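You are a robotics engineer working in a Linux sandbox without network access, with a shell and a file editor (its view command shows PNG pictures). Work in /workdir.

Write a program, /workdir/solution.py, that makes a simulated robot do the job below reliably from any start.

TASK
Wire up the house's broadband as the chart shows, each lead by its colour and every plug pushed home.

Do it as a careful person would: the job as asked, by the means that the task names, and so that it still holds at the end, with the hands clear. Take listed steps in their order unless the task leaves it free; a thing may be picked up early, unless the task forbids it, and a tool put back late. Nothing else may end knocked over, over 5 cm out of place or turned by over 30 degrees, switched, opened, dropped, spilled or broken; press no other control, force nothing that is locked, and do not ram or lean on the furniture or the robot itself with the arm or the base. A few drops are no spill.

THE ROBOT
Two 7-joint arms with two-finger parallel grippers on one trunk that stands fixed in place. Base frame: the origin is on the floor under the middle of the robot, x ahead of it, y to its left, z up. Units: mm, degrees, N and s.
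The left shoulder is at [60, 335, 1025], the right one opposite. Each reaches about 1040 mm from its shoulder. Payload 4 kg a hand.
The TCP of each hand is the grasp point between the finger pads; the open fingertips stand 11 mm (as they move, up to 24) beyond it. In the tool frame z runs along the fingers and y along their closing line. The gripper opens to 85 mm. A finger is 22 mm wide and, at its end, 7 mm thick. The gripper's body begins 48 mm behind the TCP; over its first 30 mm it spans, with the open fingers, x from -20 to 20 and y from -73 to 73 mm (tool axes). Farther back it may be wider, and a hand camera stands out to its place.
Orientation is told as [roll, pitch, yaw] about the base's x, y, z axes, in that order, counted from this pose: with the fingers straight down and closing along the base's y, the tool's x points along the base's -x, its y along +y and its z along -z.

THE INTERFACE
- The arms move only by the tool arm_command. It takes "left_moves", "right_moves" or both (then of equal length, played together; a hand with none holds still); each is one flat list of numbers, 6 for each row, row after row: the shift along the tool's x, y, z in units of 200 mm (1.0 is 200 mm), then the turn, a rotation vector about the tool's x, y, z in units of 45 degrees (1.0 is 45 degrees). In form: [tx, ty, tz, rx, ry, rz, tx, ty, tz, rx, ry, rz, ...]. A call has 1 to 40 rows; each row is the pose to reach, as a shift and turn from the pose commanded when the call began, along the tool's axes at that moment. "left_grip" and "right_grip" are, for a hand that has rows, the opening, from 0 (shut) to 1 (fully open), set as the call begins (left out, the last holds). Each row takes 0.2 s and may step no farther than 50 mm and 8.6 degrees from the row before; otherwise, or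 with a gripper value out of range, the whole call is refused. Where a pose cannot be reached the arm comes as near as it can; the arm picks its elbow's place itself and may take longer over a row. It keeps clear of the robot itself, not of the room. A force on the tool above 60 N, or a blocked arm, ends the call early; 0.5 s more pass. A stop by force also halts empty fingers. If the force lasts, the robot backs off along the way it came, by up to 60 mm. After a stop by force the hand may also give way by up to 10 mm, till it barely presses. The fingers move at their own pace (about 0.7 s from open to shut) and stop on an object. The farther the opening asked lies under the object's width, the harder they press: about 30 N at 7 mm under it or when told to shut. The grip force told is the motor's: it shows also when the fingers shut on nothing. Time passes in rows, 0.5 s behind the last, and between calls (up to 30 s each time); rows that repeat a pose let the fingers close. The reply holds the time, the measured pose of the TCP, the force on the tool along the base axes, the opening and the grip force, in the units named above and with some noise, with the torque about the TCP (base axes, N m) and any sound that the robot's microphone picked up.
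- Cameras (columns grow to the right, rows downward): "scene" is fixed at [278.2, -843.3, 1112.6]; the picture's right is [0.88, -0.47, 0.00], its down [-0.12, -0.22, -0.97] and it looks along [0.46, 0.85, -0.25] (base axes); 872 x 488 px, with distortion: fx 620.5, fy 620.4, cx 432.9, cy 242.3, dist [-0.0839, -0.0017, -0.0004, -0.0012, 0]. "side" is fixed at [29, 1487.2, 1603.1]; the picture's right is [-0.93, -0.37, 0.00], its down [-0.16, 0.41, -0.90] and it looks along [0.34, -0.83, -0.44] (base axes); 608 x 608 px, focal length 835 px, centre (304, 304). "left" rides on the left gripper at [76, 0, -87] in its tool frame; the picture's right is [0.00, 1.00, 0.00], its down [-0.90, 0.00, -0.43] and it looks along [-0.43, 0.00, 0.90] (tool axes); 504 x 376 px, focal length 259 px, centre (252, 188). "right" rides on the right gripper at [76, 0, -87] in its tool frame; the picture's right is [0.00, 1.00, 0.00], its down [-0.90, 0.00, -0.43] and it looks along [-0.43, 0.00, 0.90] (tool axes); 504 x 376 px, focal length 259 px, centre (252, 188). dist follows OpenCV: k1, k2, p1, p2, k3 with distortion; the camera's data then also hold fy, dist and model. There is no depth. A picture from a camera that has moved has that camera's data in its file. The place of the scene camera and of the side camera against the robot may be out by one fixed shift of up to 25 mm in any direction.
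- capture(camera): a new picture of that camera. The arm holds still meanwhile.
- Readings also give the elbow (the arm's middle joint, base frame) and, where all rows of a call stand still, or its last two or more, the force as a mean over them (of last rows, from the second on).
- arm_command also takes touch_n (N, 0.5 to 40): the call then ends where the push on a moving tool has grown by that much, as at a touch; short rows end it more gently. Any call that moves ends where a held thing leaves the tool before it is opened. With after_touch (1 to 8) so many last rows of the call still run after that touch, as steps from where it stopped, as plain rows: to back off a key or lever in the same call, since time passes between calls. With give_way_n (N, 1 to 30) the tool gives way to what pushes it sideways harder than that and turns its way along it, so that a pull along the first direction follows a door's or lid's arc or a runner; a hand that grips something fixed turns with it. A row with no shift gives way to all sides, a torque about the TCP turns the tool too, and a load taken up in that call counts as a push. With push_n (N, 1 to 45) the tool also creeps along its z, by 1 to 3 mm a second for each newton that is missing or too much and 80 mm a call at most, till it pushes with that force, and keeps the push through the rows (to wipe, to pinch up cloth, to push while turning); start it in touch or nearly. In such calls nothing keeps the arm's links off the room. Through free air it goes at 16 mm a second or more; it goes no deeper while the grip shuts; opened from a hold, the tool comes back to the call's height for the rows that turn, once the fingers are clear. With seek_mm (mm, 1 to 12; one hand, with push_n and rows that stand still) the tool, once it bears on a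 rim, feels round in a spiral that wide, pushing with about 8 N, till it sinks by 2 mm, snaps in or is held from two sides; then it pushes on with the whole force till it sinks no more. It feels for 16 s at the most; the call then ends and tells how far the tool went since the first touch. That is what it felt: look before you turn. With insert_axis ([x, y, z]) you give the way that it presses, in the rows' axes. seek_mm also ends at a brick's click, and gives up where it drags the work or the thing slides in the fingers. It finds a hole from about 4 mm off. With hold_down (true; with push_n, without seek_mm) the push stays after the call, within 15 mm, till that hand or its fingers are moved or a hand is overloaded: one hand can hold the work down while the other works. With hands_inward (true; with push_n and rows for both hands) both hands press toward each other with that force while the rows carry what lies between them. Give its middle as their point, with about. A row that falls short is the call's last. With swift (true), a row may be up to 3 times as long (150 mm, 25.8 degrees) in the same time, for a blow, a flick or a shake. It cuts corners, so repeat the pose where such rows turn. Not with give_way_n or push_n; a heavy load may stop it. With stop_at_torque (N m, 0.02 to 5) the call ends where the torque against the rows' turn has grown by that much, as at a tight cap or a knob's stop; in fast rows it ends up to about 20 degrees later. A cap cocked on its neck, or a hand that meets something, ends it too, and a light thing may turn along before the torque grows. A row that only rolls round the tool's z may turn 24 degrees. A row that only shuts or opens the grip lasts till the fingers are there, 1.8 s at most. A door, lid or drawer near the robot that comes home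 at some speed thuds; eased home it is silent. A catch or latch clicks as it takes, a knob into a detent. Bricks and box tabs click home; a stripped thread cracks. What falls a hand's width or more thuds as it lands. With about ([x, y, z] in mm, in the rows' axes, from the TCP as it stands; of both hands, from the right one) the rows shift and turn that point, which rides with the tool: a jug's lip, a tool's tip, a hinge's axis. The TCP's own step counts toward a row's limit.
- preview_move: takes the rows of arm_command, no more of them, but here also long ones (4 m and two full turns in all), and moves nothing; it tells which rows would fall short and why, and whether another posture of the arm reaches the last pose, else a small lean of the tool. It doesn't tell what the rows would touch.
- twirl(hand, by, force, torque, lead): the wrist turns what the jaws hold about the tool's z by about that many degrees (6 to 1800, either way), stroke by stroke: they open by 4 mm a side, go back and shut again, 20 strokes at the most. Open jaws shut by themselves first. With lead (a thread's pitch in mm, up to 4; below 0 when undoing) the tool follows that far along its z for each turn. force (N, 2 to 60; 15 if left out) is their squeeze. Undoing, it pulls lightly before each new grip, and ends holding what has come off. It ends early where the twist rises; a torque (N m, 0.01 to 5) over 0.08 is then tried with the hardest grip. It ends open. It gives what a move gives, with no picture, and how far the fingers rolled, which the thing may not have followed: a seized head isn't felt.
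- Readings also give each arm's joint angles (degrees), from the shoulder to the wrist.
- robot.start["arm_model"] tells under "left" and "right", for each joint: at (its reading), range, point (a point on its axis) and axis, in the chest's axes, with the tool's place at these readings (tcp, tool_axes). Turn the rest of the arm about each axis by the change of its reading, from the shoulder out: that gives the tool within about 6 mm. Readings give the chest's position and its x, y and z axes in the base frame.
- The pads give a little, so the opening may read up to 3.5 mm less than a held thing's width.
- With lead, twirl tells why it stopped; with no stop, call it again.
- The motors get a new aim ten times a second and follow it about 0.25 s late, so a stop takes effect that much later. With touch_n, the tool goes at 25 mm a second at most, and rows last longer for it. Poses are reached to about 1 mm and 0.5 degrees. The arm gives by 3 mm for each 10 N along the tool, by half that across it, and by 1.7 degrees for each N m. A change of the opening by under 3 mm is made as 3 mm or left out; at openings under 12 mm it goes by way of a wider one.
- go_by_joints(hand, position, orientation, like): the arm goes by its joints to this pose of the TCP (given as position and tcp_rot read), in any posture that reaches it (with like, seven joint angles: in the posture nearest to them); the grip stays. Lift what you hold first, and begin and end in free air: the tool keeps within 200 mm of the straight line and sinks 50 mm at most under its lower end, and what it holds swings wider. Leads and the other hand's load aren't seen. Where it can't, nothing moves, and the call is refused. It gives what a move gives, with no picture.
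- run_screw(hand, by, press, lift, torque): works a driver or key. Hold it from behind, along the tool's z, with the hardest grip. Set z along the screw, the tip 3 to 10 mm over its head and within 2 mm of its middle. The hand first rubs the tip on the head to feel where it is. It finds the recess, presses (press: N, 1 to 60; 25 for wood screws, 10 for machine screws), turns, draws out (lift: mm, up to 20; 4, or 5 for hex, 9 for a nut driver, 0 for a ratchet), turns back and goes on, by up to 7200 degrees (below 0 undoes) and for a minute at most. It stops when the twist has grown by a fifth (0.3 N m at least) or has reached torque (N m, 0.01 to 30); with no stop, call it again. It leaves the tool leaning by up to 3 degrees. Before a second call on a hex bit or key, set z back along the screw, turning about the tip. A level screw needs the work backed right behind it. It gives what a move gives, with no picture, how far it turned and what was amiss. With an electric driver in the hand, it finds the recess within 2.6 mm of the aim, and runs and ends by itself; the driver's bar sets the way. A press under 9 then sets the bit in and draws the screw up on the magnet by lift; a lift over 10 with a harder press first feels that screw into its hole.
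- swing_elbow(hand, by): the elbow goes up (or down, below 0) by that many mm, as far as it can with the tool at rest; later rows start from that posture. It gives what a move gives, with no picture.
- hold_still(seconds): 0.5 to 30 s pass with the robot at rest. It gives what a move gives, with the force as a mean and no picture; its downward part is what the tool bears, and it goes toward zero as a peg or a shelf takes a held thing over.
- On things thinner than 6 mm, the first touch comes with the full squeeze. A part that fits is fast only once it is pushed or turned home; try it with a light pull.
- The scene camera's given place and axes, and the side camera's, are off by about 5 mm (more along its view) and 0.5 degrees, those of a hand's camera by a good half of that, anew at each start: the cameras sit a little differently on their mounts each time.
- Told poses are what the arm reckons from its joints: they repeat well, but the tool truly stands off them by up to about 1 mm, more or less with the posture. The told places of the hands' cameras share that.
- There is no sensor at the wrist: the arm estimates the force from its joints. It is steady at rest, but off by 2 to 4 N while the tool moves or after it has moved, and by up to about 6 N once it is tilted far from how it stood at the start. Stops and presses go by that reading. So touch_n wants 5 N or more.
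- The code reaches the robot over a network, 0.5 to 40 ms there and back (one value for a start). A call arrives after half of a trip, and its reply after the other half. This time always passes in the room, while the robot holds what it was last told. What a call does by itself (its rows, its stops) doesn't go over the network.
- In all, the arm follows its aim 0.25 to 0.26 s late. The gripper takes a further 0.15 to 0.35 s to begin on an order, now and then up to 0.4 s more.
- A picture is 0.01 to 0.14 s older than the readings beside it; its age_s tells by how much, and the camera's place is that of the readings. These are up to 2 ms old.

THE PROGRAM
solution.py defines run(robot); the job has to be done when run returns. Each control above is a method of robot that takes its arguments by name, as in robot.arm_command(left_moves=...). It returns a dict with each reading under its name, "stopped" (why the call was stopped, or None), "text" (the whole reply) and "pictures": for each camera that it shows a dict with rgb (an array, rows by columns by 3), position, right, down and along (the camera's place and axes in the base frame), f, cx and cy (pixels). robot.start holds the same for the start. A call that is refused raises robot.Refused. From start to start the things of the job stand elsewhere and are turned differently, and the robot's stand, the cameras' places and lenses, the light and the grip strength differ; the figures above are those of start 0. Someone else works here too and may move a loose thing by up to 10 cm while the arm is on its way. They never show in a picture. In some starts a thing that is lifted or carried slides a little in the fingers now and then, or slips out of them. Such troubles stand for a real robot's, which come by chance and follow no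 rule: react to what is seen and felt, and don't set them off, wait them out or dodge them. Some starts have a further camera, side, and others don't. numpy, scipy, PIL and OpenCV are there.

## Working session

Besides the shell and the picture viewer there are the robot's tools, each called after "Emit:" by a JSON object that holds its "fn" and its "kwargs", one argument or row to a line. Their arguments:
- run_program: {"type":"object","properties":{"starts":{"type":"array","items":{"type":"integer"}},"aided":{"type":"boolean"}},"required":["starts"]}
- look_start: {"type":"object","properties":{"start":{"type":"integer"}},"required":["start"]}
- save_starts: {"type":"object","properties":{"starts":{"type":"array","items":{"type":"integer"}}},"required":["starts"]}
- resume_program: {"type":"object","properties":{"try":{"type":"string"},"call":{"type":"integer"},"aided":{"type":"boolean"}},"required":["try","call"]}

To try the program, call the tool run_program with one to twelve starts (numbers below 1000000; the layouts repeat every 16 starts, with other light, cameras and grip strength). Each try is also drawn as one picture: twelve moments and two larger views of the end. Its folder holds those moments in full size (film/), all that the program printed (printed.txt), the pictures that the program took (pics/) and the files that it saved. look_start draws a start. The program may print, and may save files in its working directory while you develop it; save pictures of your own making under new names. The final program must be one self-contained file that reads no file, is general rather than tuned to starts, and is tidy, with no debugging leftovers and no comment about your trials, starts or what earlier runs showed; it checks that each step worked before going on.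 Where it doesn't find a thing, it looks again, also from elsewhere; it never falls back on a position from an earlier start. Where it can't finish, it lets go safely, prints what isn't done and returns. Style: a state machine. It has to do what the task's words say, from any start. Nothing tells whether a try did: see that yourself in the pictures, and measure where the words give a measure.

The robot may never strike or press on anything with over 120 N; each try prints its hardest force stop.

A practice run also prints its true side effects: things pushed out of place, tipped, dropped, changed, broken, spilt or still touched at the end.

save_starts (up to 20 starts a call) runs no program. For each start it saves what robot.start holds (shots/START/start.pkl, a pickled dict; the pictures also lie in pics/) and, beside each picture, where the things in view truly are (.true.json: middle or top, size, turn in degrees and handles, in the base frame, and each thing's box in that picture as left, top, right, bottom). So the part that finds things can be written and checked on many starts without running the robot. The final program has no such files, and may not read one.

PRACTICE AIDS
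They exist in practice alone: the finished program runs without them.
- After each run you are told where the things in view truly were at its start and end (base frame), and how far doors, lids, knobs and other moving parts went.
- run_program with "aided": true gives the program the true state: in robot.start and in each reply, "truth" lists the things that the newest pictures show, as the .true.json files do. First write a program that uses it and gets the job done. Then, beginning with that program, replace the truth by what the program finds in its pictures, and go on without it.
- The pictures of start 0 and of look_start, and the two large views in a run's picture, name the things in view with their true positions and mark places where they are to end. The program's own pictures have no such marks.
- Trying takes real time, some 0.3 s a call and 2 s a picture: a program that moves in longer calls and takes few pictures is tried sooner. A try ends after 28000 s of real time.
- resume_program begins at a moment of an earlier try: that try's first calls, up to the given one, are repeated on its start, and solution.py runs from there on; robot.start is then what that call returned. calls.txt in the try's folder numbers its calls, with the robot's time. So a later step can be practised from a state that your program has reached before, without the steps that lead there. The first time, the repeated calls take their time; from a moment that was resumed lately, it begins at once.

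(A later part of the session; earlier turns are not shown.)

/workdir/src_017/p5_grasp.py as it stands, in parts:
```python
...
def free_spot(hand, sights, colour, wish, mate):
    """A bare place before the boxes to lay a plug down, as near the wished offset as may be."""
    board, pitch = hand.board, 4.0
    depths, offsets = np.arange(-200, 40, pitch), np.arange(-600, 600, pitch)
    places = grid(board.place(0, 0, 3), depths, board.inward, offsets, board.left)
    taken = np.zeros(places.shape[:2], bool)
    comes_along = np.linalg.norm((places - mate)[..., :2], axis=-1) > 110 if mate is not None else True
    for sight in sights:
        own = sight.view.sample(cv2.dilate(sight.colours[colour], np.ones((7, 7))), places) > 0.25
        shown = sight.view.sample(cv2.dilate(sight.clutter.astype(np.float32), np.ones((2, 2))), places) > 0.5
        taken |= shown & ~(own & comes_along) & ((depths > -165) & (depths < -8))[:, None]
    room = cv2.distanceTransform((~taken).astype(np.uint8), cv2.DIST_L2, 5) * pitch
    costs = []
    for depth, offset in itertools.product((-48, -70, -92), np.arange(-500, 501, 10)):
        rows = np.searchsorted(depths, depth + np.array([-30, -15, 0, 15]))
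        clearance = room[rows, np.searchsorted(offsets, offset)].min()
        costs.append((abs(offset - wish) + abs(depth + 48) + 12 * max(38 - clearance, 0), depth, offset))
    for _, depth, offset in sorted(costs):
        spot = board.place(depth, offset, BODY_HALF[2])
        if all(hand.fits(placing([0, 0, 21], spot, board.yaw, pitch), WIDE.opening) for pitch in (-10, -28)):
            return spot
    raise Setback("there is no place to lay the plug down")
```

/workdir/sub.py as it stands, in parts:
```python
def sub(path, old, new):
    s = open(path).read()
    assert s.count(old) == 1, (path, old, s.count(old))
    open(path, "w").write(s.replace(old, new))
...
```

```bash
cd /workdir && cat src/p2_board.py src/p3_plugs.py; cat build.sh lh.sh lg.sh
```

```text
@dataclass
class Board:
    """The row of sockets: its middle, and the yaw of the way into them."""
    middle: np.ndarray
    yaw: float

    @property
    def inward(self):
        return heading(self.yaw)

    @property
    def left(self):
        return heading(self.yaw + 90)

    @property
    def table(self):
        return self.middle[2] - SOCKET_HEIGHT

    def socket(self, index):
        return self.middle + np.multiply.outer(SOCKET_OFFSETS[index], self.left)

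    def place(self, depth, offset, height):
        """The point so far behind the boxes' face, left of their middle and above the table."""
        return self.middle + depth * self.inward + offset * self.left + (height - SOCKET_HEIGHT) * UP

    def local(self, points):
        """The reverse of place."""
        return (np.asarray(points) - self.middle) @ turn(0, 0, self.yaw) + SOCKET_HEIGHT * UP

    def blocks(self, points, margin):
        """Whether any of the points lies within the margin of the boxes or of their board."""
        depth, offset, height = self.local(points).T
        in_row = (depth > 1.5 - margin) & (depth < BOX_DEPTH + 10 + margin)
        in_boxes = (abs(offset) < BOX_HALF_LENGTH + margin) & (height < BOX_HEIGHT + margin)
        in_board = (abs(offset) < BOARD_HALF_LENGTH + margin) & (height < BOARD_HEIGHT + margin)
        return np.any(in_row & (in_boxes | in_board))

    def open_table(self, points):
        """Whether the points lie over the table before or beside the board."""
        depth, offset, _ = np.moveaxis(self.local(points), -1, 0)
        return (depth > -170) & (abs(offset) < 620) & (depth < np.where(abs(offset) < BOARD_HALF_LENGTH + 10, -10, 280))


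def match_socket(view, grey, board, index, reach):
    """Match quality and pixel of a socket's dark hole, sought within reach of its expected place."""
    pitch = 0.25
    down, across = np.arange(-36, 37) * pitch, np.arange(-45, 46) * pitch
    if index in ROUND_SOCKETS:
        frame = np.hypot(down[:, None], across[None]) > 3.6
    else:
        frame = (abs(down[:, None]) > 5.0) | (abs(across[None]) > 7.0)
    centre = board.socket(index)
    blur = max(0.6, np.linalg.norm(centre - view.position) / view.focal)
    template = cv2.GaussianBlur(frame.astype(np.float32), (0, 0), blur / pitch)
    margin = int(reach / pitch)
    rows, columns = np.arange(-36 - margin, 37 + margin) * pitch, np.arange(-45 - margin, 46 + margin) * pitch
    patch = view.sample(grey, grid(centre, rows, UP, columns, board.left))
    scores = cv2.matchTemplate(patch, template, cv2.TM_CCOEFF_NORMED)
    _, best, _, (column, row) = cv2.minMaxLoc(scores)
    if not (0 < row < 2 * margin and 0 < column < 2 * margin):
        return 0.0, None
    shift = []
    for place, (before, after) in ((row, scores[[row - 1, row + 1], column]),
                                   (column, scores[row, [column - 1, column + 1]])):
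        shift.append((place - margin + 0.5 * (after - before) / max(2 * best - before - after, 1e-6)) * pitch)
    return best, view.project(centre + shift[0] * UP + shift[1] * board.left)


def sight_sockets(view, board, reach, quality=0.88):
    """(picture, socket, pixel) for each socket that shows clearly."""
    grey = view.grey()
    size = np.array(grey.shape[::-1])
    sightings = []
    for index in range(len(SOCKET_OFFSETS)):
        expected = view.project(board.socket(index))
        if np.all(expected > 12) and np.all(expected < size - 12):
            score, pixel = match_socket(view, grey, board, index, reach)
            if score > quality:
                sightings.append((view.picture, index, pixel))
    return sightings


def find_board(view):
    """Search a picture for the row of dark holes; None if it doesn't show."""
    shade = np.log(view.grey() + 8)
    holes = np.clip(cv2.GaussianBlur(shade, (0, 0), 3.5) - cv2.GaussianBlur(shade, (0, 0), 1.3), -0.1, 0.2)
    start = np.array([0.0, 0.0, TABLE_GUESS + SOCKET_HEIGHT])
    depths, offsets = np.arange(500, 900, 1.5), np.arange(-250, 250, 1.5)
    guesses = []
    for yaw in np.arange(-20, 20.1, 0.75):
        left = heading(yaw + 90)
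        places = grid(start, depths, heading(yaw), offsets, left)
        total = sum(view.sample(holes, places + offset * left) for offset in SOCKET_OFFSETS)
        peaks = np.argwhere((total == cv2.dilate(total, np.ones((7, 7)))) & (total > 0.7 * total.max()))
        guesses += [(total[row, column], Board(places[row, column], yaw)) for row, column in peaks]
    guesses.sort(key=lambda guess: -guess[0])
    counted = [(len(sight_sockets(view, board, 5.0, 0.8)), board) for _, board in guesses[:20]]
    count, board = max(counted, key=lambda pair: pair[0], default=(0, None))
    return board if count >= 6 else None


def adjust(sightings, board, mount):
    """The board's pose and the camera's mounting error that best explain the sighted sockets."""
    pictures = list({id(picture): picture for picture, _, _ in sightings}.values())
    seen = [[(index, pixel) for source, index, pixel in sightings if source is picture] for picture in pictures]
    seen = [(np.array([index for index, _ in pairs]), np.array([pixel for _, pixel in pairs])) for pairs in seen]

    def errors(values):
        trial = Board(values[:3], values[3])
        sways = values[10:].reshape(-1, 3)
        parts = [values[4:10] / [3, 3, 6, 0.35, 0.35, 0.35], [(trial.table - TABLE_GUESS) / 3], sways.ravel() / 0.25]
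        for picture, (indices, pixels), sway in zip(pictures, seen, sways):
            miss = (View(picture, values[4:10]).project(trial.socket(indices) + sway) - pixels).ravel() / 0.25
            parts.append(miss / (1 + (miss / 3) ** 2) ** 0.25)
        return np.concatenate(parts)

    values = least_squares(errors, np.r_[board.middle, board.yaw, mount, np.zeros(3 * len(pictures))]).x
    return Board(values[:3], values[3]), values[4:10]


# Plugs, in their own frame: origin in the middle of the body, x toward the tip, z up.
BODY_HALF = np.array([15.1, 7.75, 6.5])
BARREL_RADIUS = 6.4
BOOT_END = -27.4
CABLE_RADIUS = 2.3
ROUND_COLOUR = "black"


def ring(x, radius, count=16):
    angles = np.linspace(0, 2 * np.pi, count, endpoint=False)
    return np.stack([np.full(count, x), radius * np.cos(angles), radius * np.sin(angles)], axis=1)


def cuboid(low, high):
    return np.array(list(itertools.product(*zip(low, high))), float)


def plug_parts(colour):
    """Corner points of the convex parts that show in the plug's colour: body, boot, start of the lead."""
    if colour == ROUND_COLOUR:
        body = np.vstack([ring(side * (BODY_HALF[0] - 0.2), BARREL_RADIUS, 20) for side in (-1, 1)])
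    else:
        body = np.vstack([cuboid(-half, half) for half in BODY_HALF - 1.9 + 1.9 * np.eye(3)])
    boot = np.vstack([ring(-BODY_HALF[0], 5.1, 12), ring(BOOT_END, CABLE_RADIUS, 12)])
    lead = np.vstack([ring(BOOT_END, CABLE_RADIUS, 8), ring(BOOT_END - 12, CABLE_RADIUS, 8)])
    return body, boot, lead


def nose_length(colour):
    return 10.0 if colour == ROUND_COLOUR else 12.5


@dataclass
class Plug:
    colour: str
    centre: np.ndarray
    yaw: float
    pitch: float = 0.0
    roll: float = 0.0
    quality: float = 0.0

    @property
    def rotation(self):
        return turn(self.roll, self.pitch, self.yaw)

    def points(self, local):
        return self.centre + np.asarray(local) @ self.rotation.T

    @property
    def clear(self):
        """Whether its outline matched the pictures well."""
        return self.quality > 0.66

    def lowest(self):
        return self.points(plug_parts(self.colour)[0])[:, 2].min()

    def lies_flat(self, table):
        upright = self.colour == ROUND_COLOUR or abs(wrap(self.roll, 180)) < 12
        return upright and self.lowest() < table + 1.2 and abs(self.pitch) < 2.5

    def widest_grip(self):
        """The most that the shut fingers can read on this plug as it lies."""
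        tilted = max(abs(self.pitch), abs(wrap(self.roll, 90)) / 2) > 6
        return 14.5 if self.colour == ROUND_COLOUR else 21.5 if tilted else 17.5


def tip_reach(opening):
    """How far the fingertips stand beyond the TCP: they swing forward as they shut."""
    return 11.0 + 13.0 * (1 - (max(opening - 10.0, 0.0) / 75.0) ** 2)


def gripper_parts(opening):
    """Corner points, in the tool frame, of convex parts that enclose the fingers and their links."""
    tip, gap = tip_reach(opening), opening / 2
    parts = []
    for side in (-1, 1):
        pad = cuboid([-11, gap, tip - 38], [11, gap + 7.5, tip])
        back = np.vstack([cuboid([-9, gap + 6, tip - 12], [9, gap + 9, tip - 12]),
                          cuboid([-14, gap + 2, tip - 44], [14, gap + 19, tip - 36])])
        outer_links = np.vstack([cuboid([-14, gap + 3, tip - 54], [14, gap + 29, tip - 44]),
                                 cuboid([-14, 5, -92], [14, 55 + 0.43 * gap, -60])])
        inner_link = np.vstack([cuboid([-20, gap + 2, tip - 50], [20, gap + 13, tip - 38]),
                                cuboid([-20, 5, -92], [20, 30, -70])])
        parts += [part * [1, side, 1] for part in (pad, back, outer_links, inner_link)]
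    return parts + [cuboid([-30, -42, -140], [30, 42, -74])]


def fill_hulls(view, parts, margin=0):
    """The pixels that these convex parts cover."""
    mask = np.zeros(view.rgb.shape[:2], np.uint8)
    for part in parts:
        ahead = part[(part - view.position) @ view.axes[:, 2] > 5]
        if len(ahead) >= 3:
            pixels = np.clip(view.project(ahead), -4000, 4000)
            cv2.fillConvexPoly(mask, cv2.convexHull(np.round(pixels * 8).astype(np.int32)), 1, shift=3)
    return cv2.dilate(mask, np.ones((2 * margin + 1, 2 * margin + 1), np.uint8)) > 0


class Sight:
    """A view sorted by the leads' colours, each from 0 to 1, with the table's colour as the neutral one."""

    def __init__(self, view, board, gripper):
        self.view, self.board = view, board
        self.fingers = fill_hulls(view, gripper, 1)
        self.boxes = fill_hulls(view, [board.place(0, 0, 0) + cuboid(
            [0, -BOX_HALF_LENGTH, 0], [BOX_DEPTH, BOX_HALF_LENGTH, BOX_HEIGHT]) @ turn(0, 0, board.yaw).T], 1)
        image = cv2.GaussianBlur(view.rgb.astype(np.float32), (0, 0), 0.5)
        rows, columns = np.mgrid[0:image.shape[0]:4, 0:image.shape[1]:4]
        free = ~(self.fingers | self.boxes)[rows, columns]
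        table = free & board.open_table(view.at_height(np.dstack([columns, rows]), board.table))
        neutral = np.median(image[rows, columns][table if table.sum() > 200 else free], axis=0)
        red, green, blue = np.moveaxis(image / neutral, -1, 0)
        self.colours = {
            "green": step((green - red) / (green + 0.06), 0.1, 0.48) * step(green - blue, -0.04, 0.03),
            "blue": step((blue - red) / (blue + 0.06), 0.18, 0.6) * step(blue - green, 0.03, 0.12),
            "yellow": step((green - blue) / (green + 0.06), 0.26, 0.56) * step(red - green, -0.12, -0.03),
        }
        coloured = cv2.dilate(sum(self.colours.values()), np.ones((3, 3)))
        self.colours["black"] = step((red + green + blue) / 3, 0.56, 0.34) * step(coloured, 0.8, 0.4)
        self.clutter = (np.min([red, green, blue], axis=0) < 0.66) & ~(self.fingers | self.boxes)

    def telling(self, plug):
        """Pixels that can tell whether the plug is there. The boxes are dark, and may hide a plug beside them."""
        others = sum(mask for name, mask in self.colours.items() if name not in (plug.colour, ROUND_COLOUR))
        hidden = self.fingers | (others > 0.5)
        if plug.colour == ROUND_COLOUR or self.board.local(plug.centre)[0] > -15:
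            hidden |= self.boxes
        return ~hidden

    def from_above(self, colour, xs, ys, height):
        hidden = cv2.dilate((self.fingers | self.boxes).astype(np.uint8), np.ones((7, 7), np.uint8))
        places = grid([0, 0, self.board.table + height], xs, [1, 0, 0], ys, [0, 1, 0])
        return self.view.sample((self.colours[colour] * (1 - hidden)).astype(np.float32), places)


def distance_outside(pixels, corners):
    """Signed distance of pixels from the convex hull of the corners; negative inside."""
    hull = corners[cv2.convexHull(corners.astype(np.float32), returnPoints=False)[:, 0]]
    edges = np.roll(hull, -1, axis=0) - hull
    normals = edges[:, ::-1] * [1, -1] / np.maximum(np.linalg.norm(edges, axis=1, keepdims=True), 1e-9)
    return (pixels @ normals.T - (hull * normals).sum(axis=1)).max(axis=1)


def fit_plug(sights, plug, prior, rounds=((7.0, 1.5), (3.5, 0.4))):
    """Move the plug until its outline matches the pictures.

    prior(plug) gives what else is known, as errors in standard deviations.
    Each round is the margin looked at around the plug, and the softness of its outline, in mm.
    """
    parts = plug_parts(plug.colour)

    def as_plug(values):
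        return Plug(plug.colour, values[:3], *values[3:])

    def cover(trial, view, pixels, soft):
        outside = np.min([distance_outside(pixels, view.project(trial.points(part))) for part in parts], axis=0)
        return 0.5 - 0.5 * np.tanh(outside / soft)

    values = np.r_[plug.centre, plug.yaw, plug.pitch, plug.roll]
    for margin, softness in rounds:
        patches = []
        for sight in sights:
            scale = sight.view.focal / np.linalg.norm(values[:3] - sight.view.position)
            near = fill_hulls(sight.view, [as_plug(values).points(np.vstack(parts[:2]))], int(margin * scale) + 1)
            rows, columns = np.nonzero(near & sight.telling(plug))
            keep = (rows + columns) % (2 if len(rows) > 2500 else 1) == 0
            soft = max(softness * scale, 0.9)
            mask = cv2.GaussianBlur(sight.colours[plug.colour], (0, 0), max(0.8 * soft - 0.5, 0.3))
            if len(rows) > 30:
                patches.append((sight.view, np.stack([columns, rows], axis=1)[keep].astype(float),
                                mask[rows, columns][keep], soft))
        if not patches:
            return Plug(plug.colour, plug.centre, plug.yaw)

        def errors(trial_values):
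            trial = as_plug(trial_values)
            misses = [cover(trial, view, pixels, soft) - seen for view, pixels, seen, soft in patches]
            return np.concatenate(misses + [np.asarray(prior(trial), float)])

        start = values
        values = start + least_squares(lambda change: errors(start + change - 100), np.full(6, 100.0),
                                       diff_step=5e-4, x_scale=[1, 1, 1, 3, 3, 6], ftol=2e-3, max_nfev=15).x - 100
    result = as_plug(values)
    pairs = [(cover(result, view, pixels, soft), seen) for view, pixels, seen, soft in patches]
    result.quality = min(np.minimum(*pair).sum() / max(np.maximum(*pair).sum(), 1.0) for pair in pairs)
    return result


def lying(table, give=1.0):
    """Prior for a plug that rests on the table, or a little over it on another lead."""
    def prior(plug):
        lift = plug.lowest() - table
        roll = plug.roll if plug.colour == ROUND_COLOUR else wrap(plug.roll, 90)
        return [lift / (give if lift > 0 else 0.5), plug.pitch / (3 * give), roll / (8 * give)]
    return prior


def lying_flat(table):
    """Prior for a plug that is known to rest flat on the table."""
    def prior(plug):
        return [(plug.centre[2] - table - BODY_HALF[2]) / 0.01, plug.pitch / 0.03, plug.roll / 0.03]
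    return prior


def plug_templates(pitch):
    """Top views of a plug at each yaw: positive on body and lead, negative beside and ahead of them."""
    x, y = np.meshgrid(*[np.arange(-42, 42.1, pitch)] * 2, indexing="ij")
    for yaw in range(0, 360, 10):
        along, across, _ = np.moveaxis(np.dstack([x, y, 0 * x]) @ turn(0, 0, yaw), -1, 0)
        across = abs(across)
        zones = ((0.75, (abs(along) < 12) & (across < 5.5)),
                 (0.25, (along > -38) & (along < -14) & (across < 2)),
                 (-0.35, (along > 22) & (along < 34) & (across < 9)),
                 (-0.35, (along > -38) & (along < -22) & (across > 6) & (across < 12)),
                 (-0.35, (abs(along) < 14) & (across > 13) & (across < 19)))
        yield yaw, sum(weight * zone / zone.sum() for weight, zone in zones).astype(np.float32)


def find_plugs(sight, colour, low, high):
    """The plugs of that colour that lie within these (x, y) bounds, the clearest first."""
    pitch = 1.5
    xs, ys = np.arange(low[0] - 45, high[0] + 45, pitch), np.arange(low[1] - 45, high[1] + 45, pitch)
    top = sight.from_above(colour, xs, ys, 7.0)
    yaws, templates = zip(*plug_templates(pitch))
    scores = np.stack([cv2.filter2D(top, -1, template, borderType=cv2.BORDER_CONSTANT) for template in templates])
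    best = scores.max(axis=0)
    best[:30], best[-30:], best[:, :30], best[:, -30:] = 0, 0, 0, 0
    peaks = np.argwhere((best == cv2.dilate(best, np.ones((17, 17)))) & (best > 0.5))
    table, plugs = sight.board.table, []
    for row, column in sorted(peaks, key=lambda peak: -best[tuple(peak)])[:5]:
        centre = np.array([xs[row], ys[column], table + BODY_HALF[2]])
        depth, offset, _ = sight.board.local(centre)
        if depth > 0 and abs(offset) < BOX_HALF_LENGTH:
            continue
        plug = fit_plug([sight], Plug(colour, centre, yaws[scores[:, row, column].argmax()]), lying(table))
        if plug.quality > 0.55 and all(np.linalg.norm(plug.centre - other.centre) > 12 for other in plugs):
            plugs.append(plug)
    return sorted(plugs, key=lambda plug: -plug.quality)


def plugs_on_table(sight, colour):
    return find_plugs(sight, colour, *(sight.board.middle[:2] + [[-190, -660], [340, 660]]))


def distinct(plugs):
    """The clearest sighting of each plug, the clearest plug first."""
    ranked = sorted(plugs, key=lambda plug: -plug.quality)
    return [plug for rank, plug in enumerate(ranked)
            if all(np.linalg.norm(plug.centre - other.centre) > 20 for other in ranked[:rank])]


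def credible(plugs, count):
    """The clearest plugs, as many as there should be, and those that are nearly as clear."""
    return plugs[:count] + [plug for plug in plugs[count:] if plug.quality > 0.85 * plugs[count - 1].quality]


def find_stretches(sight, colour, near, reach):
    """Straight stretches of the lead that lie in the open, as (middle, yaw toward near)."""
    pitch = 1.5
    xs, ys = (np.arange(middle - reach, middle + reach, pitch) for middle in near[:2])
    own = sight.from_above(colour, xs, ys, CABLE_RADIUS)
    anything = np.max([sight.from_above(name, xs, ys, CABLE_RADIUS) for name in sight.colours], axis=0)
    x, y = np.meshgrid(*[np.arange(-21, 21.1, pitch)] * 2, indexing="ij")
    scores = []
    for yaw in range(0, 180, 10):
        along, across, _ = np.moveaxis(abs(np.dstack([x, y, 0 * x]) @ turn(0, 0, yaw)), -1, 0)
        line, flanks = (along < 16) & (across < 1.2), (along < 12) & (across > 5.5) & (across < 19)
        scores.append(cv2.filter2D(own, -1, line / line.sum()) - 5 * cv2.filter2D(anything, -1, flanks / flanks.sum()))
    best = np.max(scores, axis=0)
    stretches = []
    for row, column in np.argwhere((best == cv2.dilate(best, np.ones((11, 11)))) & (best > 0.6)):
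        middle = np.array([xs[row], ys[column], sight.board.table + CABLE_RADIUS])
        yaw = 10.0 * np.argmax([score[row, column] for score in scores])
        if sight.board.open_table(middle):
            stretches.append((middle, yaw if heading(yaw) @ (near - middle) > 0 else yaw - 180))
    return stretches


def touching(sight, first, second):
    """Whether two leads touch or cross on the table."""
    board = sight.board
    places = grid(board.place(0, 0, 4), np.arange(-180, 260, 1.5), board.inward, np.arange(-640, 640, 1.5), board.left)
    hidden = cv2.dilate((sight.fingers | sight.boxes).astype(np.uint8), np.ones((9, 9), np.uint8))
    masks = [cv2.dilate(sight.view.sample(sight.colours[colour] * (1 - hidden), places), np.ones((4, 4))) > 0.6
             for colour in (first, second)]
    return (masks[0] & masks[1] & board.open_table(places)).sum() > 3


def read_chart(sight):
    """Each colour's two sockets as the chart draws them, or None if it can't be made out.

    The chart shows the sockets in their true order, so the coloured lines that hang from them
    name the square sockets from left to right. The one lead with round plugs joins the round ones.
    """
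    board = sight.board
    plane = grid(board.place(260, 0, 0), np.arange(110, 330, 2.0), UP, np.arange(400, -400, -1.0), board.left)
    names = [name for name in sight.colours if name != ROUND_COLOUR]
    drawn = [sight.view.sample(sight.colours[name] * ~sight.fingers, plane) for name in names]
    votes = Counter()
    for row in np.stack([cv2.GaussianBlur(mask, (0, 0), 1.0) > 0.3 for mask in drawn], axis=1):
        starts = np.argwhere(row[:, 1:] & ~row[:, :-1])
        order = tuple(starts[np.argsort(starts[:, 1]), 0])
        if sorted(order) == sorted(2 * list(range(len(names)))):
            votes[order] += 1
    if not votes or max(votes.values()) < max(5, 0.8 * sum(votes.values())):
        return None
    order = max(votes, key=votes.get)
    wiring = {name: [socket for socket, line in zip(SQUARE_SOCKETS, order) if names[line] == name] for name in names}
    return {**wiring, ROUND_COLOUR: list(ROUND_SOCKETS)}
#!/bin/bash
# build.sh dev: with logging; build.sh: the final program (log(...) lines stripped)
cd /workdir; cat src/p*.py | grep -vE '^\s+log\(' > sol.py
if [ $# = 0 ]; then cp sol.py solution.py; else cat src/p*.py > solution.py; fi
for f in "$@"; do cat src/$f.py >> solution.py; done
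python3 -m py_compile solution.py
#!/bin/bash
grep -E "^STATE (grasp|hoist|set_down|withdraw|sweep|find_cable)|^HELD|^HOME|SETBACK|^INS|NOTE" runs/$1/log.txt | awk '{ if ($1=="INS") printf "[%s,%s %s/%s] ", $3,$4,$6,$7; else print "\n" $0 }' | grep -v '^$' | sed 's/STATE //; s/  */ /g' | cut -c1-${2:-300}
#!/bin/bash
grep -E "^(STATE (grasp|set_down|recover|sweep)|SETBACK|HELD|HOME|SECURE|real|Traceback|NOTE)" runs/$1/log.txt | sed -e 's/np.float64//g; s/array//g; s/  */ /g' | cut -c1-${2:-130}
```

```bash
cd /workdir && cat sub.py && python3 - <<'E'
from sub import *
sub(G, "    room = cv2.distanceTransform((~taken).astype(np.uint8), cv2.DIST_L2, 5) * pitch\n",
       "    room = np.minimum(cv2.distanceTransform((~taken).astype(np.uint8), cv2.DIST_L2, 5), len(depths)) * pitch\n")
E
grep -n "distanceTransform" src/p5_grasp.py; ./build.sh dev; cat runs/017_start5011/printed.txt
```

```text
def sub(path, old, new):
    s = open(path).read()
    assert s.count(old) == 1, (path, old, s.count(old))
    open(path, "w").write(s.replace(old, new))
B, D, P, H, G, J = ["src/" + n + ".py" for n in "p1_base p2_board p3_plugs p4_hand p5_grasp p6_job".split()]
163:    room = np.minimum(cv2.distanceTransform((~taken).astype(np.uint8), cv2.DIST_L2, 5), len(depths)) * pitch
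green: LAN 2 to DOWNSTAIRS
blue: LAN 1 to UPSTAIRS
yellow: LINE to WAN
black: POWER 12 V to ROUTER 12 V
insert (black): the plug doesn't snap home
insert (black): the plug doesn't snap home
insert (black): the plug doesn't snap home
insert (black): the plug doesn't snap home
all plugs are home
```

Emit:
{"fn": "run_program", "kwargs": {
  "starts": [5011]
}}

```text
start 5011: the program ran to its end; ended at 453 s after 316 calls; force stops 0; side effects: none; picture: runs/018_start5011/film.png
truly, at the start (base frame, mm): yellow lead middle [747.0, 454.0, 743.0]; yellow plug middle [871.0, 443.0, 746.0], turned -109.0 degrees; yellow plug middle [852.0, 388.0, 746.0], turned -109.0 degrees; black lead middle [629.0, 364.0, 743.0]; black plug middle [751.0, 374.0, 746.0], turned -99.0 degrees; black plug middle [742.0, 317.0, 746.0], turned -99.0 degrees; blue lead middle [734.0, -404.0, 743.0]; blue plug middle [847.0, -345.0, 746.0], turned -99.0 degrees; blue plug middle [838.0, -402.0, 746.0], turned -99.0 degrees; green lead middle [566.0, -363.0, 743.0]; green plug middle [685.0, -329.0, 746.0], turned -87.0 degrees; green plug middle [688.0, -387.0, 746.0], turned -87.0 degrees
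truly, at the end (base frame, mm): yellow lead middle [558.0, 125.0, 767.0]; yellow plug middle [666.0, 226.0, 788.0], turned -90.0 degrees; yellow plug middle [666.0, 23.0, 788.0], turned -90.0 degrees; black lead middle [550.0, 107.0, 761.0]; black plug middle [665.0, 145.0, 788.0], turned -90.0 degrees; black plug middle [665.0, 73.0, 788.0], turned -89.0 degrees; blue lead middle [561.0, -141.0, 768.0]; blue plug middle [666.0, -27.0, 788.0], turned -90.0 degrees; blue plug middle [666.0, -224.0, 788.0], turned -90.0 degrees; green lead middle [550.0, -115.0, 761.0]; green plug middle [666.0, -77.0, 788.0], turned -90.0 degrees; green plug middle [666.0, -152.0, 788.0], turned -90.0 degrees
green: LAN 2 to DOWNSTAIRS
blue: LAN 1 to UPSTAIRS
yellow: LINE to WAN
black: POWER 12 V to ROUTER 12 V
carry (black): the plug has slid in the fingers
all plugs are home
```

```bash
cd /workdir && ./lh.sh 018_start5011 400; cat runs/017_start5011/calls.txt | wc -l; sed -n 1,5p runs/017_start5011/calls.txt | cut -c1-300
```

```text
grasp (call 37) black s2 [742.3 316. 743.2] y-9 p-0 r0 hold1 hp-18 sw-12 l0 t65
HELD black [-2.2 -0.9 -1.6] -6.3 0.96
SETBACK the plug has slid in the fingers
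set_down (call 44) t77
grasp (call 57) black s2 [636.3 68.5 743.2] y-14 p-0 r0 hold0 hp-18 sw0 l0 t98
HELD black [-1.7 -1.1 -1.2] -7.3 0.95
[0,1 6.6/9] [0,1 4.1/11] [0,1 3.5/15] [0,1 1.1/15] [0,1 -1.4/18] 
HOME black short -1.9 [14.1 -1. 1.2]
grasp (call 81) black s1 [616.1 279.2 743.2] y42 p0 r-0 hold0 hp-18 sw0 l0 t130
HELD black [-1.8 -0.8 -1.3] -3.1 0.96
[0,1 5.8/7] [0,1 4.5/11] [0,1 1.5/11] [0,1 -0.3/13] 
HOME black short -5.5 [11.3 -0.2 -0.7]
grasp (call 107) yellow s3 [851.1 387.7 743.2] y-18 p0 r-0 hold0 hp-18 sw0 l0 t163
HELD yellow [-0.2 -1.1 -0.1] 1.9 0.96
[0,1 8.2/8] [0,1 5.6/9] [0,1 5.1/13] [0,1 4.6/18] [0,1 4.4/23] [0,1 0.8/21] [0,1 -0.8/24] 
HOME yellow short -1.0 [14.8 -0.4 0.6]
grasp (call 133) yellow s0 [593.2 249.8 743.2] y50 p-0 r-0 hold0 hp-18 sw0 l0 t199
HELD yellow [-0.3 -1.2 -0.2] 3.0 0.91
[0,1 6.9/6] [0,1 5.1/9] [0,1 3.8/15] [0,1 3.5/21] [0,1 -0.3/18] 
HOME yellow short -1.1 [12.9 -0.4 0.1]
grasp (call 158) green s5 [ 683.8 -328.2 745.6] y3 p0 r-0 hold0 hp-18 sw0 l0 t232
HELD green [0.1 0. 0. ] 1.1 0.9
[0,1 5.7/4] [0,1 4.5/9] [0,1 3.2/12] [0,1 1.3/13] [0,1 -0.8/17] 
HOME green short -1.1 [12.8 0.2 0.5]
grasp (call 183) green s6 [ 642.1 -295.1 745.6] y-42 p0 r-0 hold0 hp-18 sw0 l0 t266
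HELD green [0.1 0.1 0.1] 2.0 0.82
[0,1 7.9/6] [0,1 5.0/7] [0,1 4.3/13] [0,1 3.6/17] [0,1 2.9/22] [0,1 2.7/28] [0,1 -1.4/25] 
HOME green short -1.6 [14.8 -0.1 0.8]
grasp (call 209) blue s4 [ 846.3 -343.9 745.6] y-8 p-0 r-0 hold0 hp-18 sw0 l0 t299
HELD blue [ 0.4 -0. 0.3] 0.6 0.93
[0,1 5.8/5] [0,1 4.5/8] [0,1 3.5/12] [0,1 1.4/13] [0,1 -0.8/16] 
HOME blue short -1.0 [12.8 -0.1 0.9]
grasp (call 235) blue s7 [ 632.9 -227.1 745.6] y-60 p0 r-0 hold1 hp-18 sw0 l0 t338
HELD blue [0.2 0.1 0.1] 1.5 0.83
[0,1 6.0/2] [0,1 4.7/6] [0,1 3.4/10] [0,1 -0.6/8] 
HOME blue short -0.7 [ 9.6 -0.1 0.8]
426
1 11.3 s go_by_joints
2 19.6 s go_by_joints
3 21.9 s arm_command
4 21.9 s capture
5 25.1 s arm_command
```

```bash
cd /workdir && awk '{printf "%s:%s%s ", $1, $2, ($4=="capture"?"C":"")} END {print ""}' runs/017_start5011/calls.txt | cut -c1-3200; ls runs/017_start5011/pics | grep png | head -80 | tr '\n' ' '; cat src/resume.py; cat mont.py
```

```text
1:11.3 2:19.6 3:21.9 4:21.9C 5:25.1 6:25.1C 7:27.0 8:27.0C 9:29.7 10:29.7C 11:31.6 12:31.6C 13:33.5 14:33.5C 15:35.9 16:39.0 17:39.0C 18:42.2 19:42.2C 20:44.1 21:44.1C 22:46.8 23:46.8C 24:49.3 25:49.3C 26:51.2 27:51.2C 28:53.2 29:53.2C 30:55.4 31:55.4C 32:58.5 33:58.5C 34:61.6 35:61.6C 36:63.0 37:63.0C 38:63.9 39:66.4 40:67.7 41:72.8 42:72.8C 43:74.0 44:75.5 45:76.2 46:76.9 47:77.7 48:78.4 49:79.1 50:79.8 51:80.5 52:81.4 53:83.5 54:85.0 55:87.0 56:87.9 57:89.2 58:90.3 59:94.0 60:96.5 61:96.5C 62:99.2 63:99.2C 64:103.3 65:103.3C 66:104.7 67:104.7C 68:105.6 69:107.9 70:109.4 71:111.7 72:111.7C 73:112.9 74:113.6 75:115.1 76:115.8 77:116.5 78:117.2 79:118.0 80:118.7 81:119.4 82:120.1 83:121.0 84:123.1 85:124.8 86:126.8 87:127.7 88:129.0 89:130.1 90:133.8 91:136.7 92:136.8C 93:140.1 94:140.2C 95:144.5 96:144.5C 97:146.8 98:146.8C 99:147.6 100:150.1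 101:152.4 102:155.1 103:155.1C 104:156.4 105:157.2 106:157.9 107:159.4 108:160.1 109:160.8 110:161.5 111:162.2 112:162.9 113:163.7 114:164.4 115:165.3 116:167.4 117:168.9 118:170.8 119:171.7 120:173.1 121:174.2 122:177.9 123:180.4 124:180.4C 125:183.9 126:183.9C 127:188.8 128:188.9C 129:190.3 130:190.3C 131:191.1 132:193.4 133:194.9 134:197.1 135:197.1C 136:198.3 137:199.0 138:200.4 139:201.9 140:202.7 141:203.4 142:204.1 143:204.8 144:205.5 145:206.2 146:206.9 147:207.8 148:210.0 149:211.7 150:213.6 151:214.5 152:215.8 153:216.9 154:220.7 155:223.4 156:223.4C 157:226.1 158:226.1C 159:230.7 160:230.7C 161:232.2 162:232.2C 163:233.1 164:235.4 165:236.9 166:239.2 167:239.2C 168:240.4 169:241.2 170:241.9 171:243.4 172:244.1 173:244.9 174:245.6 175:246.3 176:247.2 177:248.1 178:249.8 179:250.9 180:253.1 181:255.8 182:255.8C 183:258.7 184:258.7C 185:263.1 186:263.1C 187:264.5 188:264.5C 189:265.4 190:268.0 191:268.7 192:270.2 193:273.3 194:273.3C 195:274.5 196:275.2 197:275.9 198:277.4 199:278.2 200:278.9 201:279.6 202:280.7 203:281.6 204:283.5 205:284.6 206:286.8 207:289.3 208:289.4C 209:292.0 210:292.0C 211:295.2 212:295.3C 213:296.8 214:296.9C 215:297.9 216:300.4 217:301.1 218:302.6 219:309.3 220:309.3C 221:310.5 222:311.2 223:311.9 224:313.4 225:314.1 226:314.8 227:315.6 228:316.3 229:317.0 230:317.9 231:318.8 232:320.5 233:321.6 234:324.0 235:326.7 236:326.7C 237:329.4 238:329.4C 239:332.7 240:332.7C 241:334.2 242:334.2C 243:335.1 244:337.6 245:339.1 246:342.8 247:342.8C 248:344.0 249:345.5 250:346.2 251:346.9 252:347.6 253:348.3 254:349.4 255:350.3 256:352.1 257:353.2 258:355.4 259:357.6 260:359.7 261:359.7C 262:363.1 263:363.1C 264:366.3 265:366.3C 266:367.7 267:367.7C 268:368.5 269:370.8 270:371.5 271:373.1 272:377.6 273:377.6C 274:378.7 275:379.4 276:380.2 277:381.7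 278:382.4 279:383.1 280:383.8 281:384.7 282:385.6 283:386.9 284:388.1 285:390.2 286:393.1 287:393.1C 288:395.8 289:395.9C 290:400.3 291:400.3C 292:402.0 293:402.0C 294:402.8 295:405.1 296:406.6 297:409.9 298:409.9C 299:411.1 300:411.8 301:412.5 302:414.1 303:414.8 304:415.5 305:416.2 306:416.9 307:417.6 308:418.5 309:419.4 310:421.2 311:422.3 312:424.4 313:427.1 314:427.1C 315:429.8 316:429.8C 317:433.1 318:433.1C 319:434.6 320:434.6C 321:435.4 322:437.8 323:439.3 324:445.6 325:445.6C 326:446.8 327:447.5 328:448.2 329:449.7 330:450.4 331
000_left.png 000_right.png 000_scene.png 000_side.png 006_right.png 009_right.png 011_right.png 013_right.png 016_right.png 018_right.png 022_left.png 024_left.png 027_left.png 029_left.png 032_left.png 034_left.png 036_left.png 039_left.png 041_left.png 044_left.png 046_left.png 053_left.png 076_left.png 078_left.png 081_left.png 083_left.png 089_left.png 112_left.png 115_left.png 117_left.png 119_left.png 125_left.png 149_left.png 152_left.png 154_left.png 156_left.png 162_left.png 185_left.png 187_left.png 190_left.png 192_left.png 197_left.png 213_left.png 216_left.png 218_left.png 220_left.png 227_left.png 242_left.png 244_left.png 246_left.png 248_left.png 255_left.png 272_left.png 274_left.png 276_left.png 278_left.png 283_left.png 298_right.png 301_right.png 303_right.png 305_right.png 311_right.png 326_right.png 328_right.png 330_right.png 332_right.png 338_right.png 355_right.png 357_right.png 359_right.png 361_right.png 366_right.png 381_right.png 383_right.png 385_right.png 387_right.png 393_right.png 
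# resume hook: presets
import os
PRESET_SEATED = {1, 2}
_init = Job.__init__
def _init2(self, robot):
    if "arm_model" not in robot.start:
        robot.start["arm_model"] = ARM_MODEL
    _init(self, robot); self.seated.update(PRESET_SEATED)
    self.firm.update({s: 10 for s in PRESET_SEATED})
Job.__init__ = _init2
def _ready(self):
    for hand in self.hands:
        hand.move(self.rise(hand).shifted(60 * UP), hand.home, within=200, opening=85)
        hand.take_posture()
    return State.CALIBRATE
Job.ready = _ready
CAP = 420
ARM_MODEL = {'left': {'at': [2.49, 11.85, -24.16, 84.55, 4.8, 84.72, 153.27], 'range': [[-175.0, 175.0], [-126.0, 126.0], [-175.0, 175.0], [2.0, 145.0], [-175.0, 175.0], [-117.0, 117.0], [-175.0, 175.0]], 'point': [[60.0, 330.0, -128.4], [60.2, 335.4, 0.0], [103.7, 339.9, 205.9], [144.0, 332.3, 412.3], [326.7, 233.5, 393.3], [420.9, 186.1, 383.4], [420.5, 186.0, 216.0]], 'axis': [[0.0, 0.0, -1.0], [0.0434, 0.9991, 0.0], [0.2052, -0.0089, 0.9787], [0.4397, 0.8942, -0.084], [0.8899, -0.4464, -0.0936], [0.4483, 0.8939, -0.0008], [-0.0018, 0.0001, -1.0]], 'slides': [False, False, False, False, False, False, False], 'tcp': [420.3, 186.0, 73.9], 'tool_axes': [[-1.0, -0.0016, 0.0018], [-0.0016, 1.0, 0.0001], [-0.0018, 0.0001, -1.0]]}, 'right': {'at': [-4.08, 18.16, -40.86, 82.83, 11.85, 83.4, 143.35], 'range': [[-175.0, 175.0], [-126.0, 126.0], [-175.0, 175.0], [2.0, 145.0], [-175.0, 175.0], [-117.0, 117.0], [-175.0, 175.0]], 'point': [[60.0, -330.0, -128.4], [59.6, -335.4, 0.0], [124.6, -346.4, 199.9], [186.4, -346.0, 401.1], [348.7, -217.1, 378.4], [433.0, -154.1, 366.2], [432.8, -154.0, 198.7]], 'axis': [[0.0, 0.0, 1.0], [0.0712, 0.9975, 0.0], [-0.3109, 0.0222, -0.9502], [-0.5661, 0.7987, 0.2039], [-0.7963, -0.5938, 0.1152], [-0.5978, 0.8016, -0.0001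], [0.0001, 0.0002, 1.0]], 'slides': [False, False, False, False, False, False, False], 'tcp': [432.8, -154.0, 56.7], 'tool_axes': [[-1.0, -0.0011, 0.0001], [-0.0011, 1.0, -0.0002], [-0.0001, -0.0002, -1.0]]}}
import sys
from PIL import Image, ImageDraw
def mont(files,out,cols=3,scale=1.0,crop=None):
    ims=[]
    for f in files:
        i=Image.open(f).convert('RGB')
        if crop: i=i.crop(crop)
        if scale!=1: i=i.resize((int(i.size[0]*scale),int(i.size[1]*scale)),Image.LANCZOS)
        ImageDraw.Draw(i).text((3,3),f.split('/')[-1],fill=(255,0,0)); ims.append(i)
    W=max(i.size[0] for i in ims);H=max(i.size[1] for i in ims)
    rows=(len(ims)+cols-1)//cols
    m=Image.new('RGB',(cols*W,rows*H))
    for k,i in enumerate(ims): m.paste(i,((k%cols)*W,(k//cols)*H))
    m.save(out)
if __name__=='__main__':
    crop=None
    a=sys.argv[1:]
    if a[0].startswith('crop='): crop=tuple(map(int,a[0][5:].split(','))); a=a[1:]
    mont(a[3:],a[0],int(a[1]),float(a[2]),crop)
```

View /workdir/runs/017_start5011/film.png

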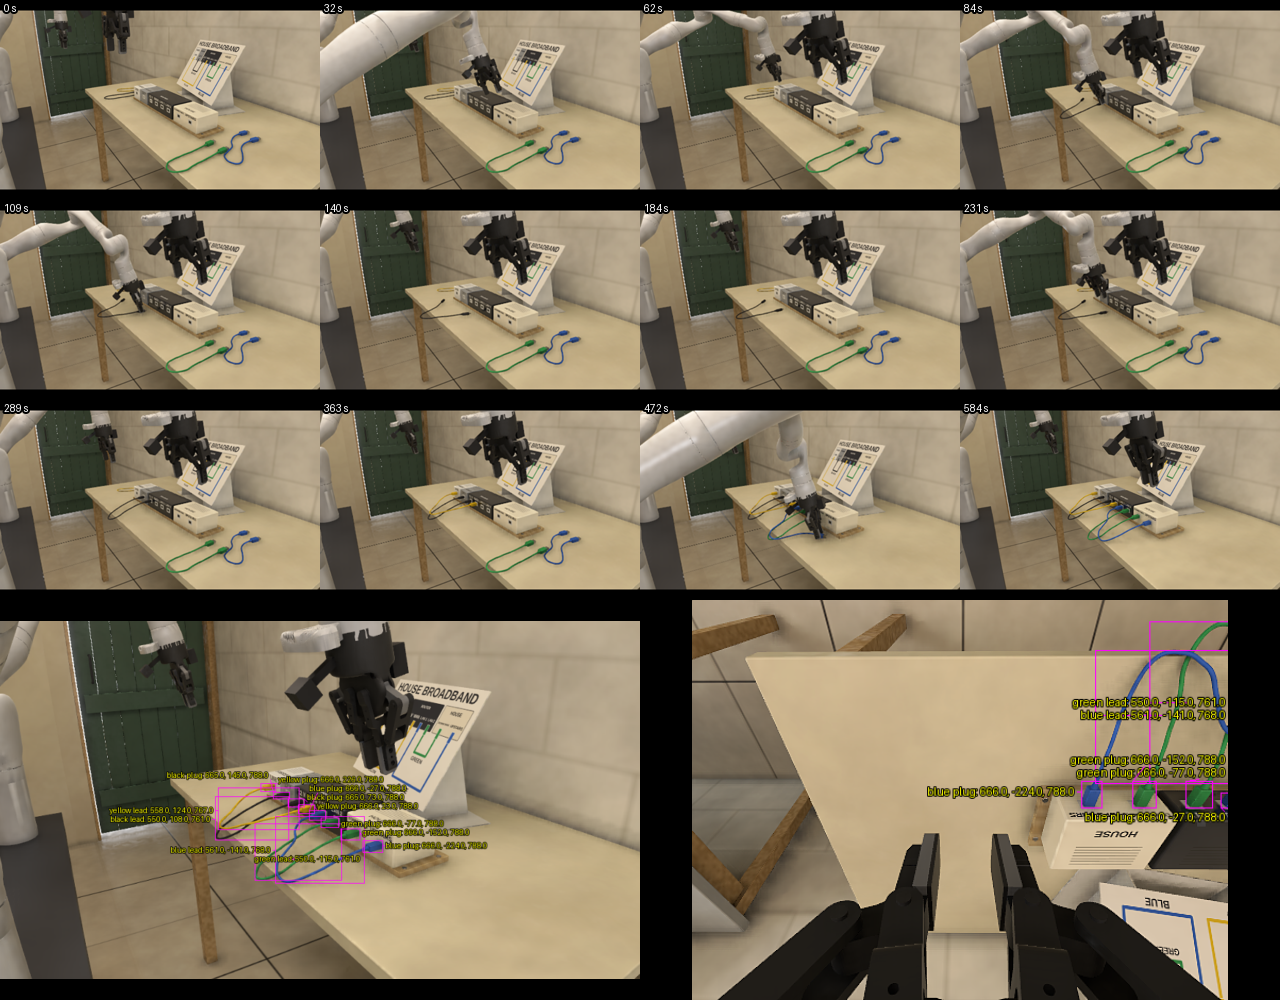

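```bash
cd /workdir && cat > exp_push.py <<'E'
import numpy as np
from scipy.spatial.transform import Rotation
def run(robot):
    r = robot.start
    def show(r, tag):
        c = robot.capture(camera="left")
        t = [x for x in c.get("truth", []) if "black plug" in str(x)]
        print(tag, np.round(r["left_position"], 1), np.round(r["left_tcp_rot"], 1), np.round(r["left_force"]), r["left_grip_width"], r["left_grip_force"],
              [l for l in r["text"].splitlines() if l.startswith("heard")], [(x.get("middle"), x.get("turn")) for x in t if x.get("middle", [0, 999])[1] < 110])
    show(r, "start")
    R = Rotation.from_euler("xyz", r["left_tcp_rot"], degrees=True).as_matrix() @ np.diag([-1.0, 1, -1])
    def press(d, rows):
        local = np.array([d, 0, 0.0]) @ R
        return robot.arm_command(left_moves=np.array([np.r_[local * k / rows / 200, 0, 0, 0] for k in range(1, rows + 1)]).ravel().tolist())
    show(press(13, 5), "13")
    for i in range(11):
        r = press(3, 1)
        show(r, i)
        if "snap" in r["text"]:
            break
E
cp exp_push.py solution.py
```

```text
(no output)
```

Emit:
{"fn": "resume_program", "kwargs": {
  "try": "017_start5011",
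  "call": 43,
  "aided": true
}}

```text
start 5011: the program ran to its end; ended at 84 s after 25 calls; force stops 0; side effects: bb black b is still touched; picture: runs/019_start5011/film.png
truly, at the start (base frame, mm): yellow lead middle [747.0, 454.0, 743.0]; yellow plug middle [871.0, 443.0, 746.0], turned -109.0 degrees; yellow plug middle [852.0, 388.0, 746.0], turned -109.0 degrees; black lead middle [629.0, 364.0, 743.0]; black plug middle [751.0, 374.0, 746.0], turned -99.0 degrees; black plug middle [742.0, 317.0, 746.0], turned -99.0 degrees; blue lead middle [734.0, -404.0, 743.0]; blue plug middle [847.0, -345.0, 746.0], turned -99.0 degrees; blue plug middle [838.0, -402.0, 746.0], turned -99.0 degrees; green lead middle [566.0, -363.0, 743.0]; green plug middle [685.0, -329.0, 746.0], turned -87.0 degrees; green plug middle [688.0, -387.0, 746.0], turned -87.0 degrees
truly, at the end (base frame, mm): yellow lead middle [747.0, 454.0, 743.0]; yellow plug middle [871.0, 443.0, 746.0], turned -109.0 degrees; yellow plug middle [852.0, 388.0, 746.0], turned -109.0 degrees; black lead middle [536.0, 149.0, 750.0]; black plug middle [615.0, 285.0, 747.0], turned -47.0 degrees; black plug middle [661.0, 73.0, 785.0], turned -90.0 degrees; blue lead middle [734.0, -404.0, 743.0]; blue plug middle [847.0, -345.0, 746.0], turned -99.0 degrees; blue plug middle [838.0, -402.0, 746.0], turned -99.0 degrees; green lead middle [566.0, -363.0, 743.0]; green plug middle [685.0, -329.0, 746.0], turned -87.0 degrees; green plug middle [688.0, -387.0, 746.0], turned -87.0 degrees; wiring chart middle [1006.0, 28.0, 898.0], turned -105.0 degrees
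start [641.1  71.3 808.3] [  0.2 -17.9   0.1] [-1.  2. -1.] 12.8 38.3 [] []
13 [648.5  71.8 807.2] [  0.4 -17.1   0. ] [-13.   4.   2.] 12.8 39.2 [] []
0 [651.1  72.5 806.8] [  0.4 -17.    0.1] [-14.   4.   2.] 12.8 39.1 [] []
1 [651.7  72.3 807. ] [  0.6 -16.8   0.1] [-18.   6.   2.] 12.8 38.8 [] []
2 [652.6  72.5 806.5] [  0.7 -16.4   0. ] [-22.   7.   2.] 12.8 38.8 [] []
3 [654.2  72.4 805.9] [  0.7 -16.1   0. ] [-25.   8.   3.] 12.8 38.7 [] []
4 [655.1  72.4 806.1] [  0.8 -15.9   0. ] [-29.   9.   3.] 12.8 38.3 [] []
5 [658.6  72.6 806.4] [  0.8 -15.8   0. ] [-29.   9.   4.] 12.8 38.2 [] []
6 [661.8  72.3 807.1] [  0.8 -15.9   0. ] [-28.   8.   4.] 12.8 38.4 [] []
7 [663.1  72.2 807.5] [  0.9 -15.8  -0.1] [-31.  10.   5.] 12.8 38.2 [] []
8 [663.2  72.2 807.5] [  0.9 -15.6  -0.2] [-38.  12.   8.] 12.8 38.8 [] []
9 [663.4  72.1 807.6] [  0.9 -15.2  -0.1] [-40.  12.   9.] 12.8 39.0 [] []
10 [663.6  72.1 807.8] [  0.9 -14.6   0. ] [-41.  14.  11.] 12.8 39.0 [] []
```

```bash
cd /workdir && cp final_017.py solution.py && ls runs/019_start5011/pics | grep png | tr '\n' ' '; ls runs/019_start5011/film; ls runs/019_start5011
```

```text
056_left.png 058_left.png 060_left.png 062_left.png 064_left.png 067_left.png 069_left.png 071_left.png 073_left.png 075_left.png 077_left.png 079_left.png 082_left.png 00_0s.png
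01_11s.png
02_25s.png
03_32s.png
04_39s.png
05_44s.png
06_55s.png
07_62s.png
08_68s.png
09_73s.png
10_84s.png
11_84s.png
calls.txt
film
film.png
pics
printed.txt
solution.py
```

```bash
cd /workdir && python3 mont.py crop=150,90,354,376 view/a.png 4 1.8 runs/017_start5011/pics/053_left.png runs/019_start5011/pics/056_left.png runs/019_start5011/pics/064_left.png runs/019_start5011/pics/082_left.png
```

```text
(no output)
```

View /workdir/view/a.png

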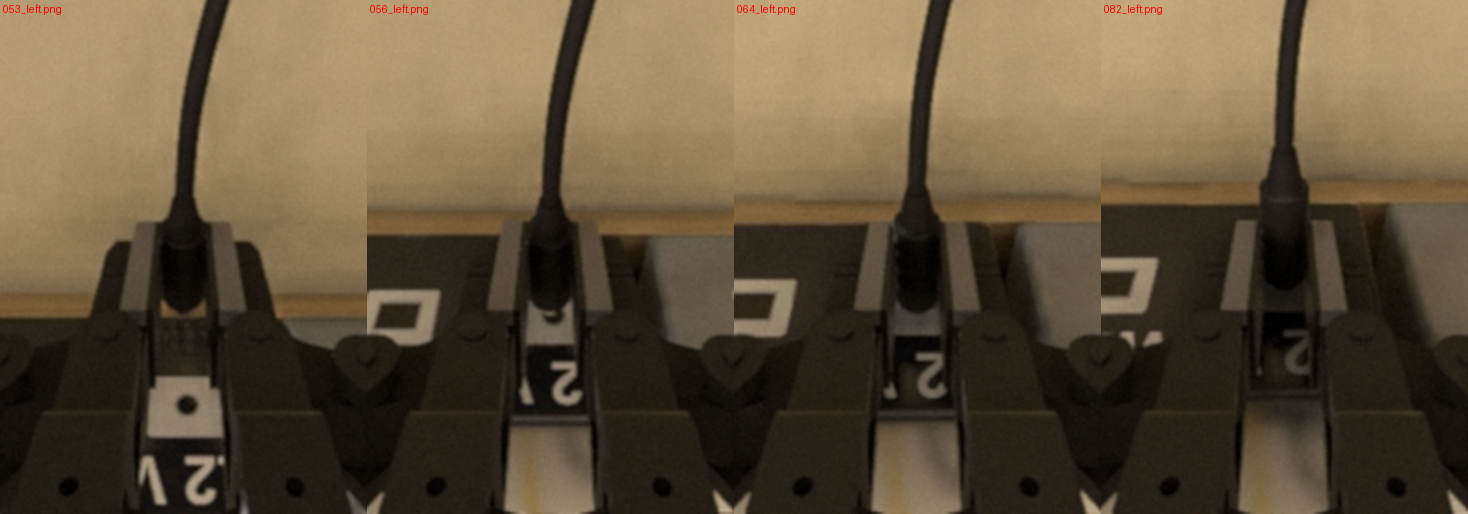

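```bash
cd /workdir && cat > exp_push.py <<'E'
import numpy as np
from scipy.spatial.transform import Rotation
STEPS = [(3, 0), (3, 0), (0, 2), (0, 2), (3, 0), (3, 0), (3, 0), (3, 0), (3, 0), (3, 0)]
def run(robot):
    r = robot.start
    def show(r, tag, cam=False):
        t = []
        if cam:
            c = robot.capture(camera="scene")
            t = [{k: v for k, v in x.items() if k in ("middle", "turn", "size")} for x in c.get("truth", []) if "black" in str(x.get("name")) and "plug" in str(x.get("name"))] or str(c.get("truth"))[:300]
        print(tag, np.round(r["left_position"], 1), np.round(r["left_tcp_rot"], 1), np.round(r["left_force"]), np.round(r["left_moment"], 2),
              [l for l in r["text"].splitlines() if l.startswith("heard")], t)
    show(r, "start", True)
    R = Rotation.from_euler("xyz", r["left_tcp_rot"], degrees=True).as_matrix() @ np.diag([-1.0, 1, -1])
    def press(d, up, rows):
        local = np.array([d, 0, up * 1.0]) @ R
        return robot.arm_command(left_moves=np.array([np.r_[local * k / rows / 200, 0, 0, 0] for k in range(1, rows + 1)]).ravel().tolist())
    show(press(13, 0, 5), "13", True)
    for d, up in STEPS:
        r = press(d, up, 1)
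        show(r, (d, up))
        if "snap" in r["text"]:
            break
E
cp exp_push.py solution.py
```

```text
(no output)
```

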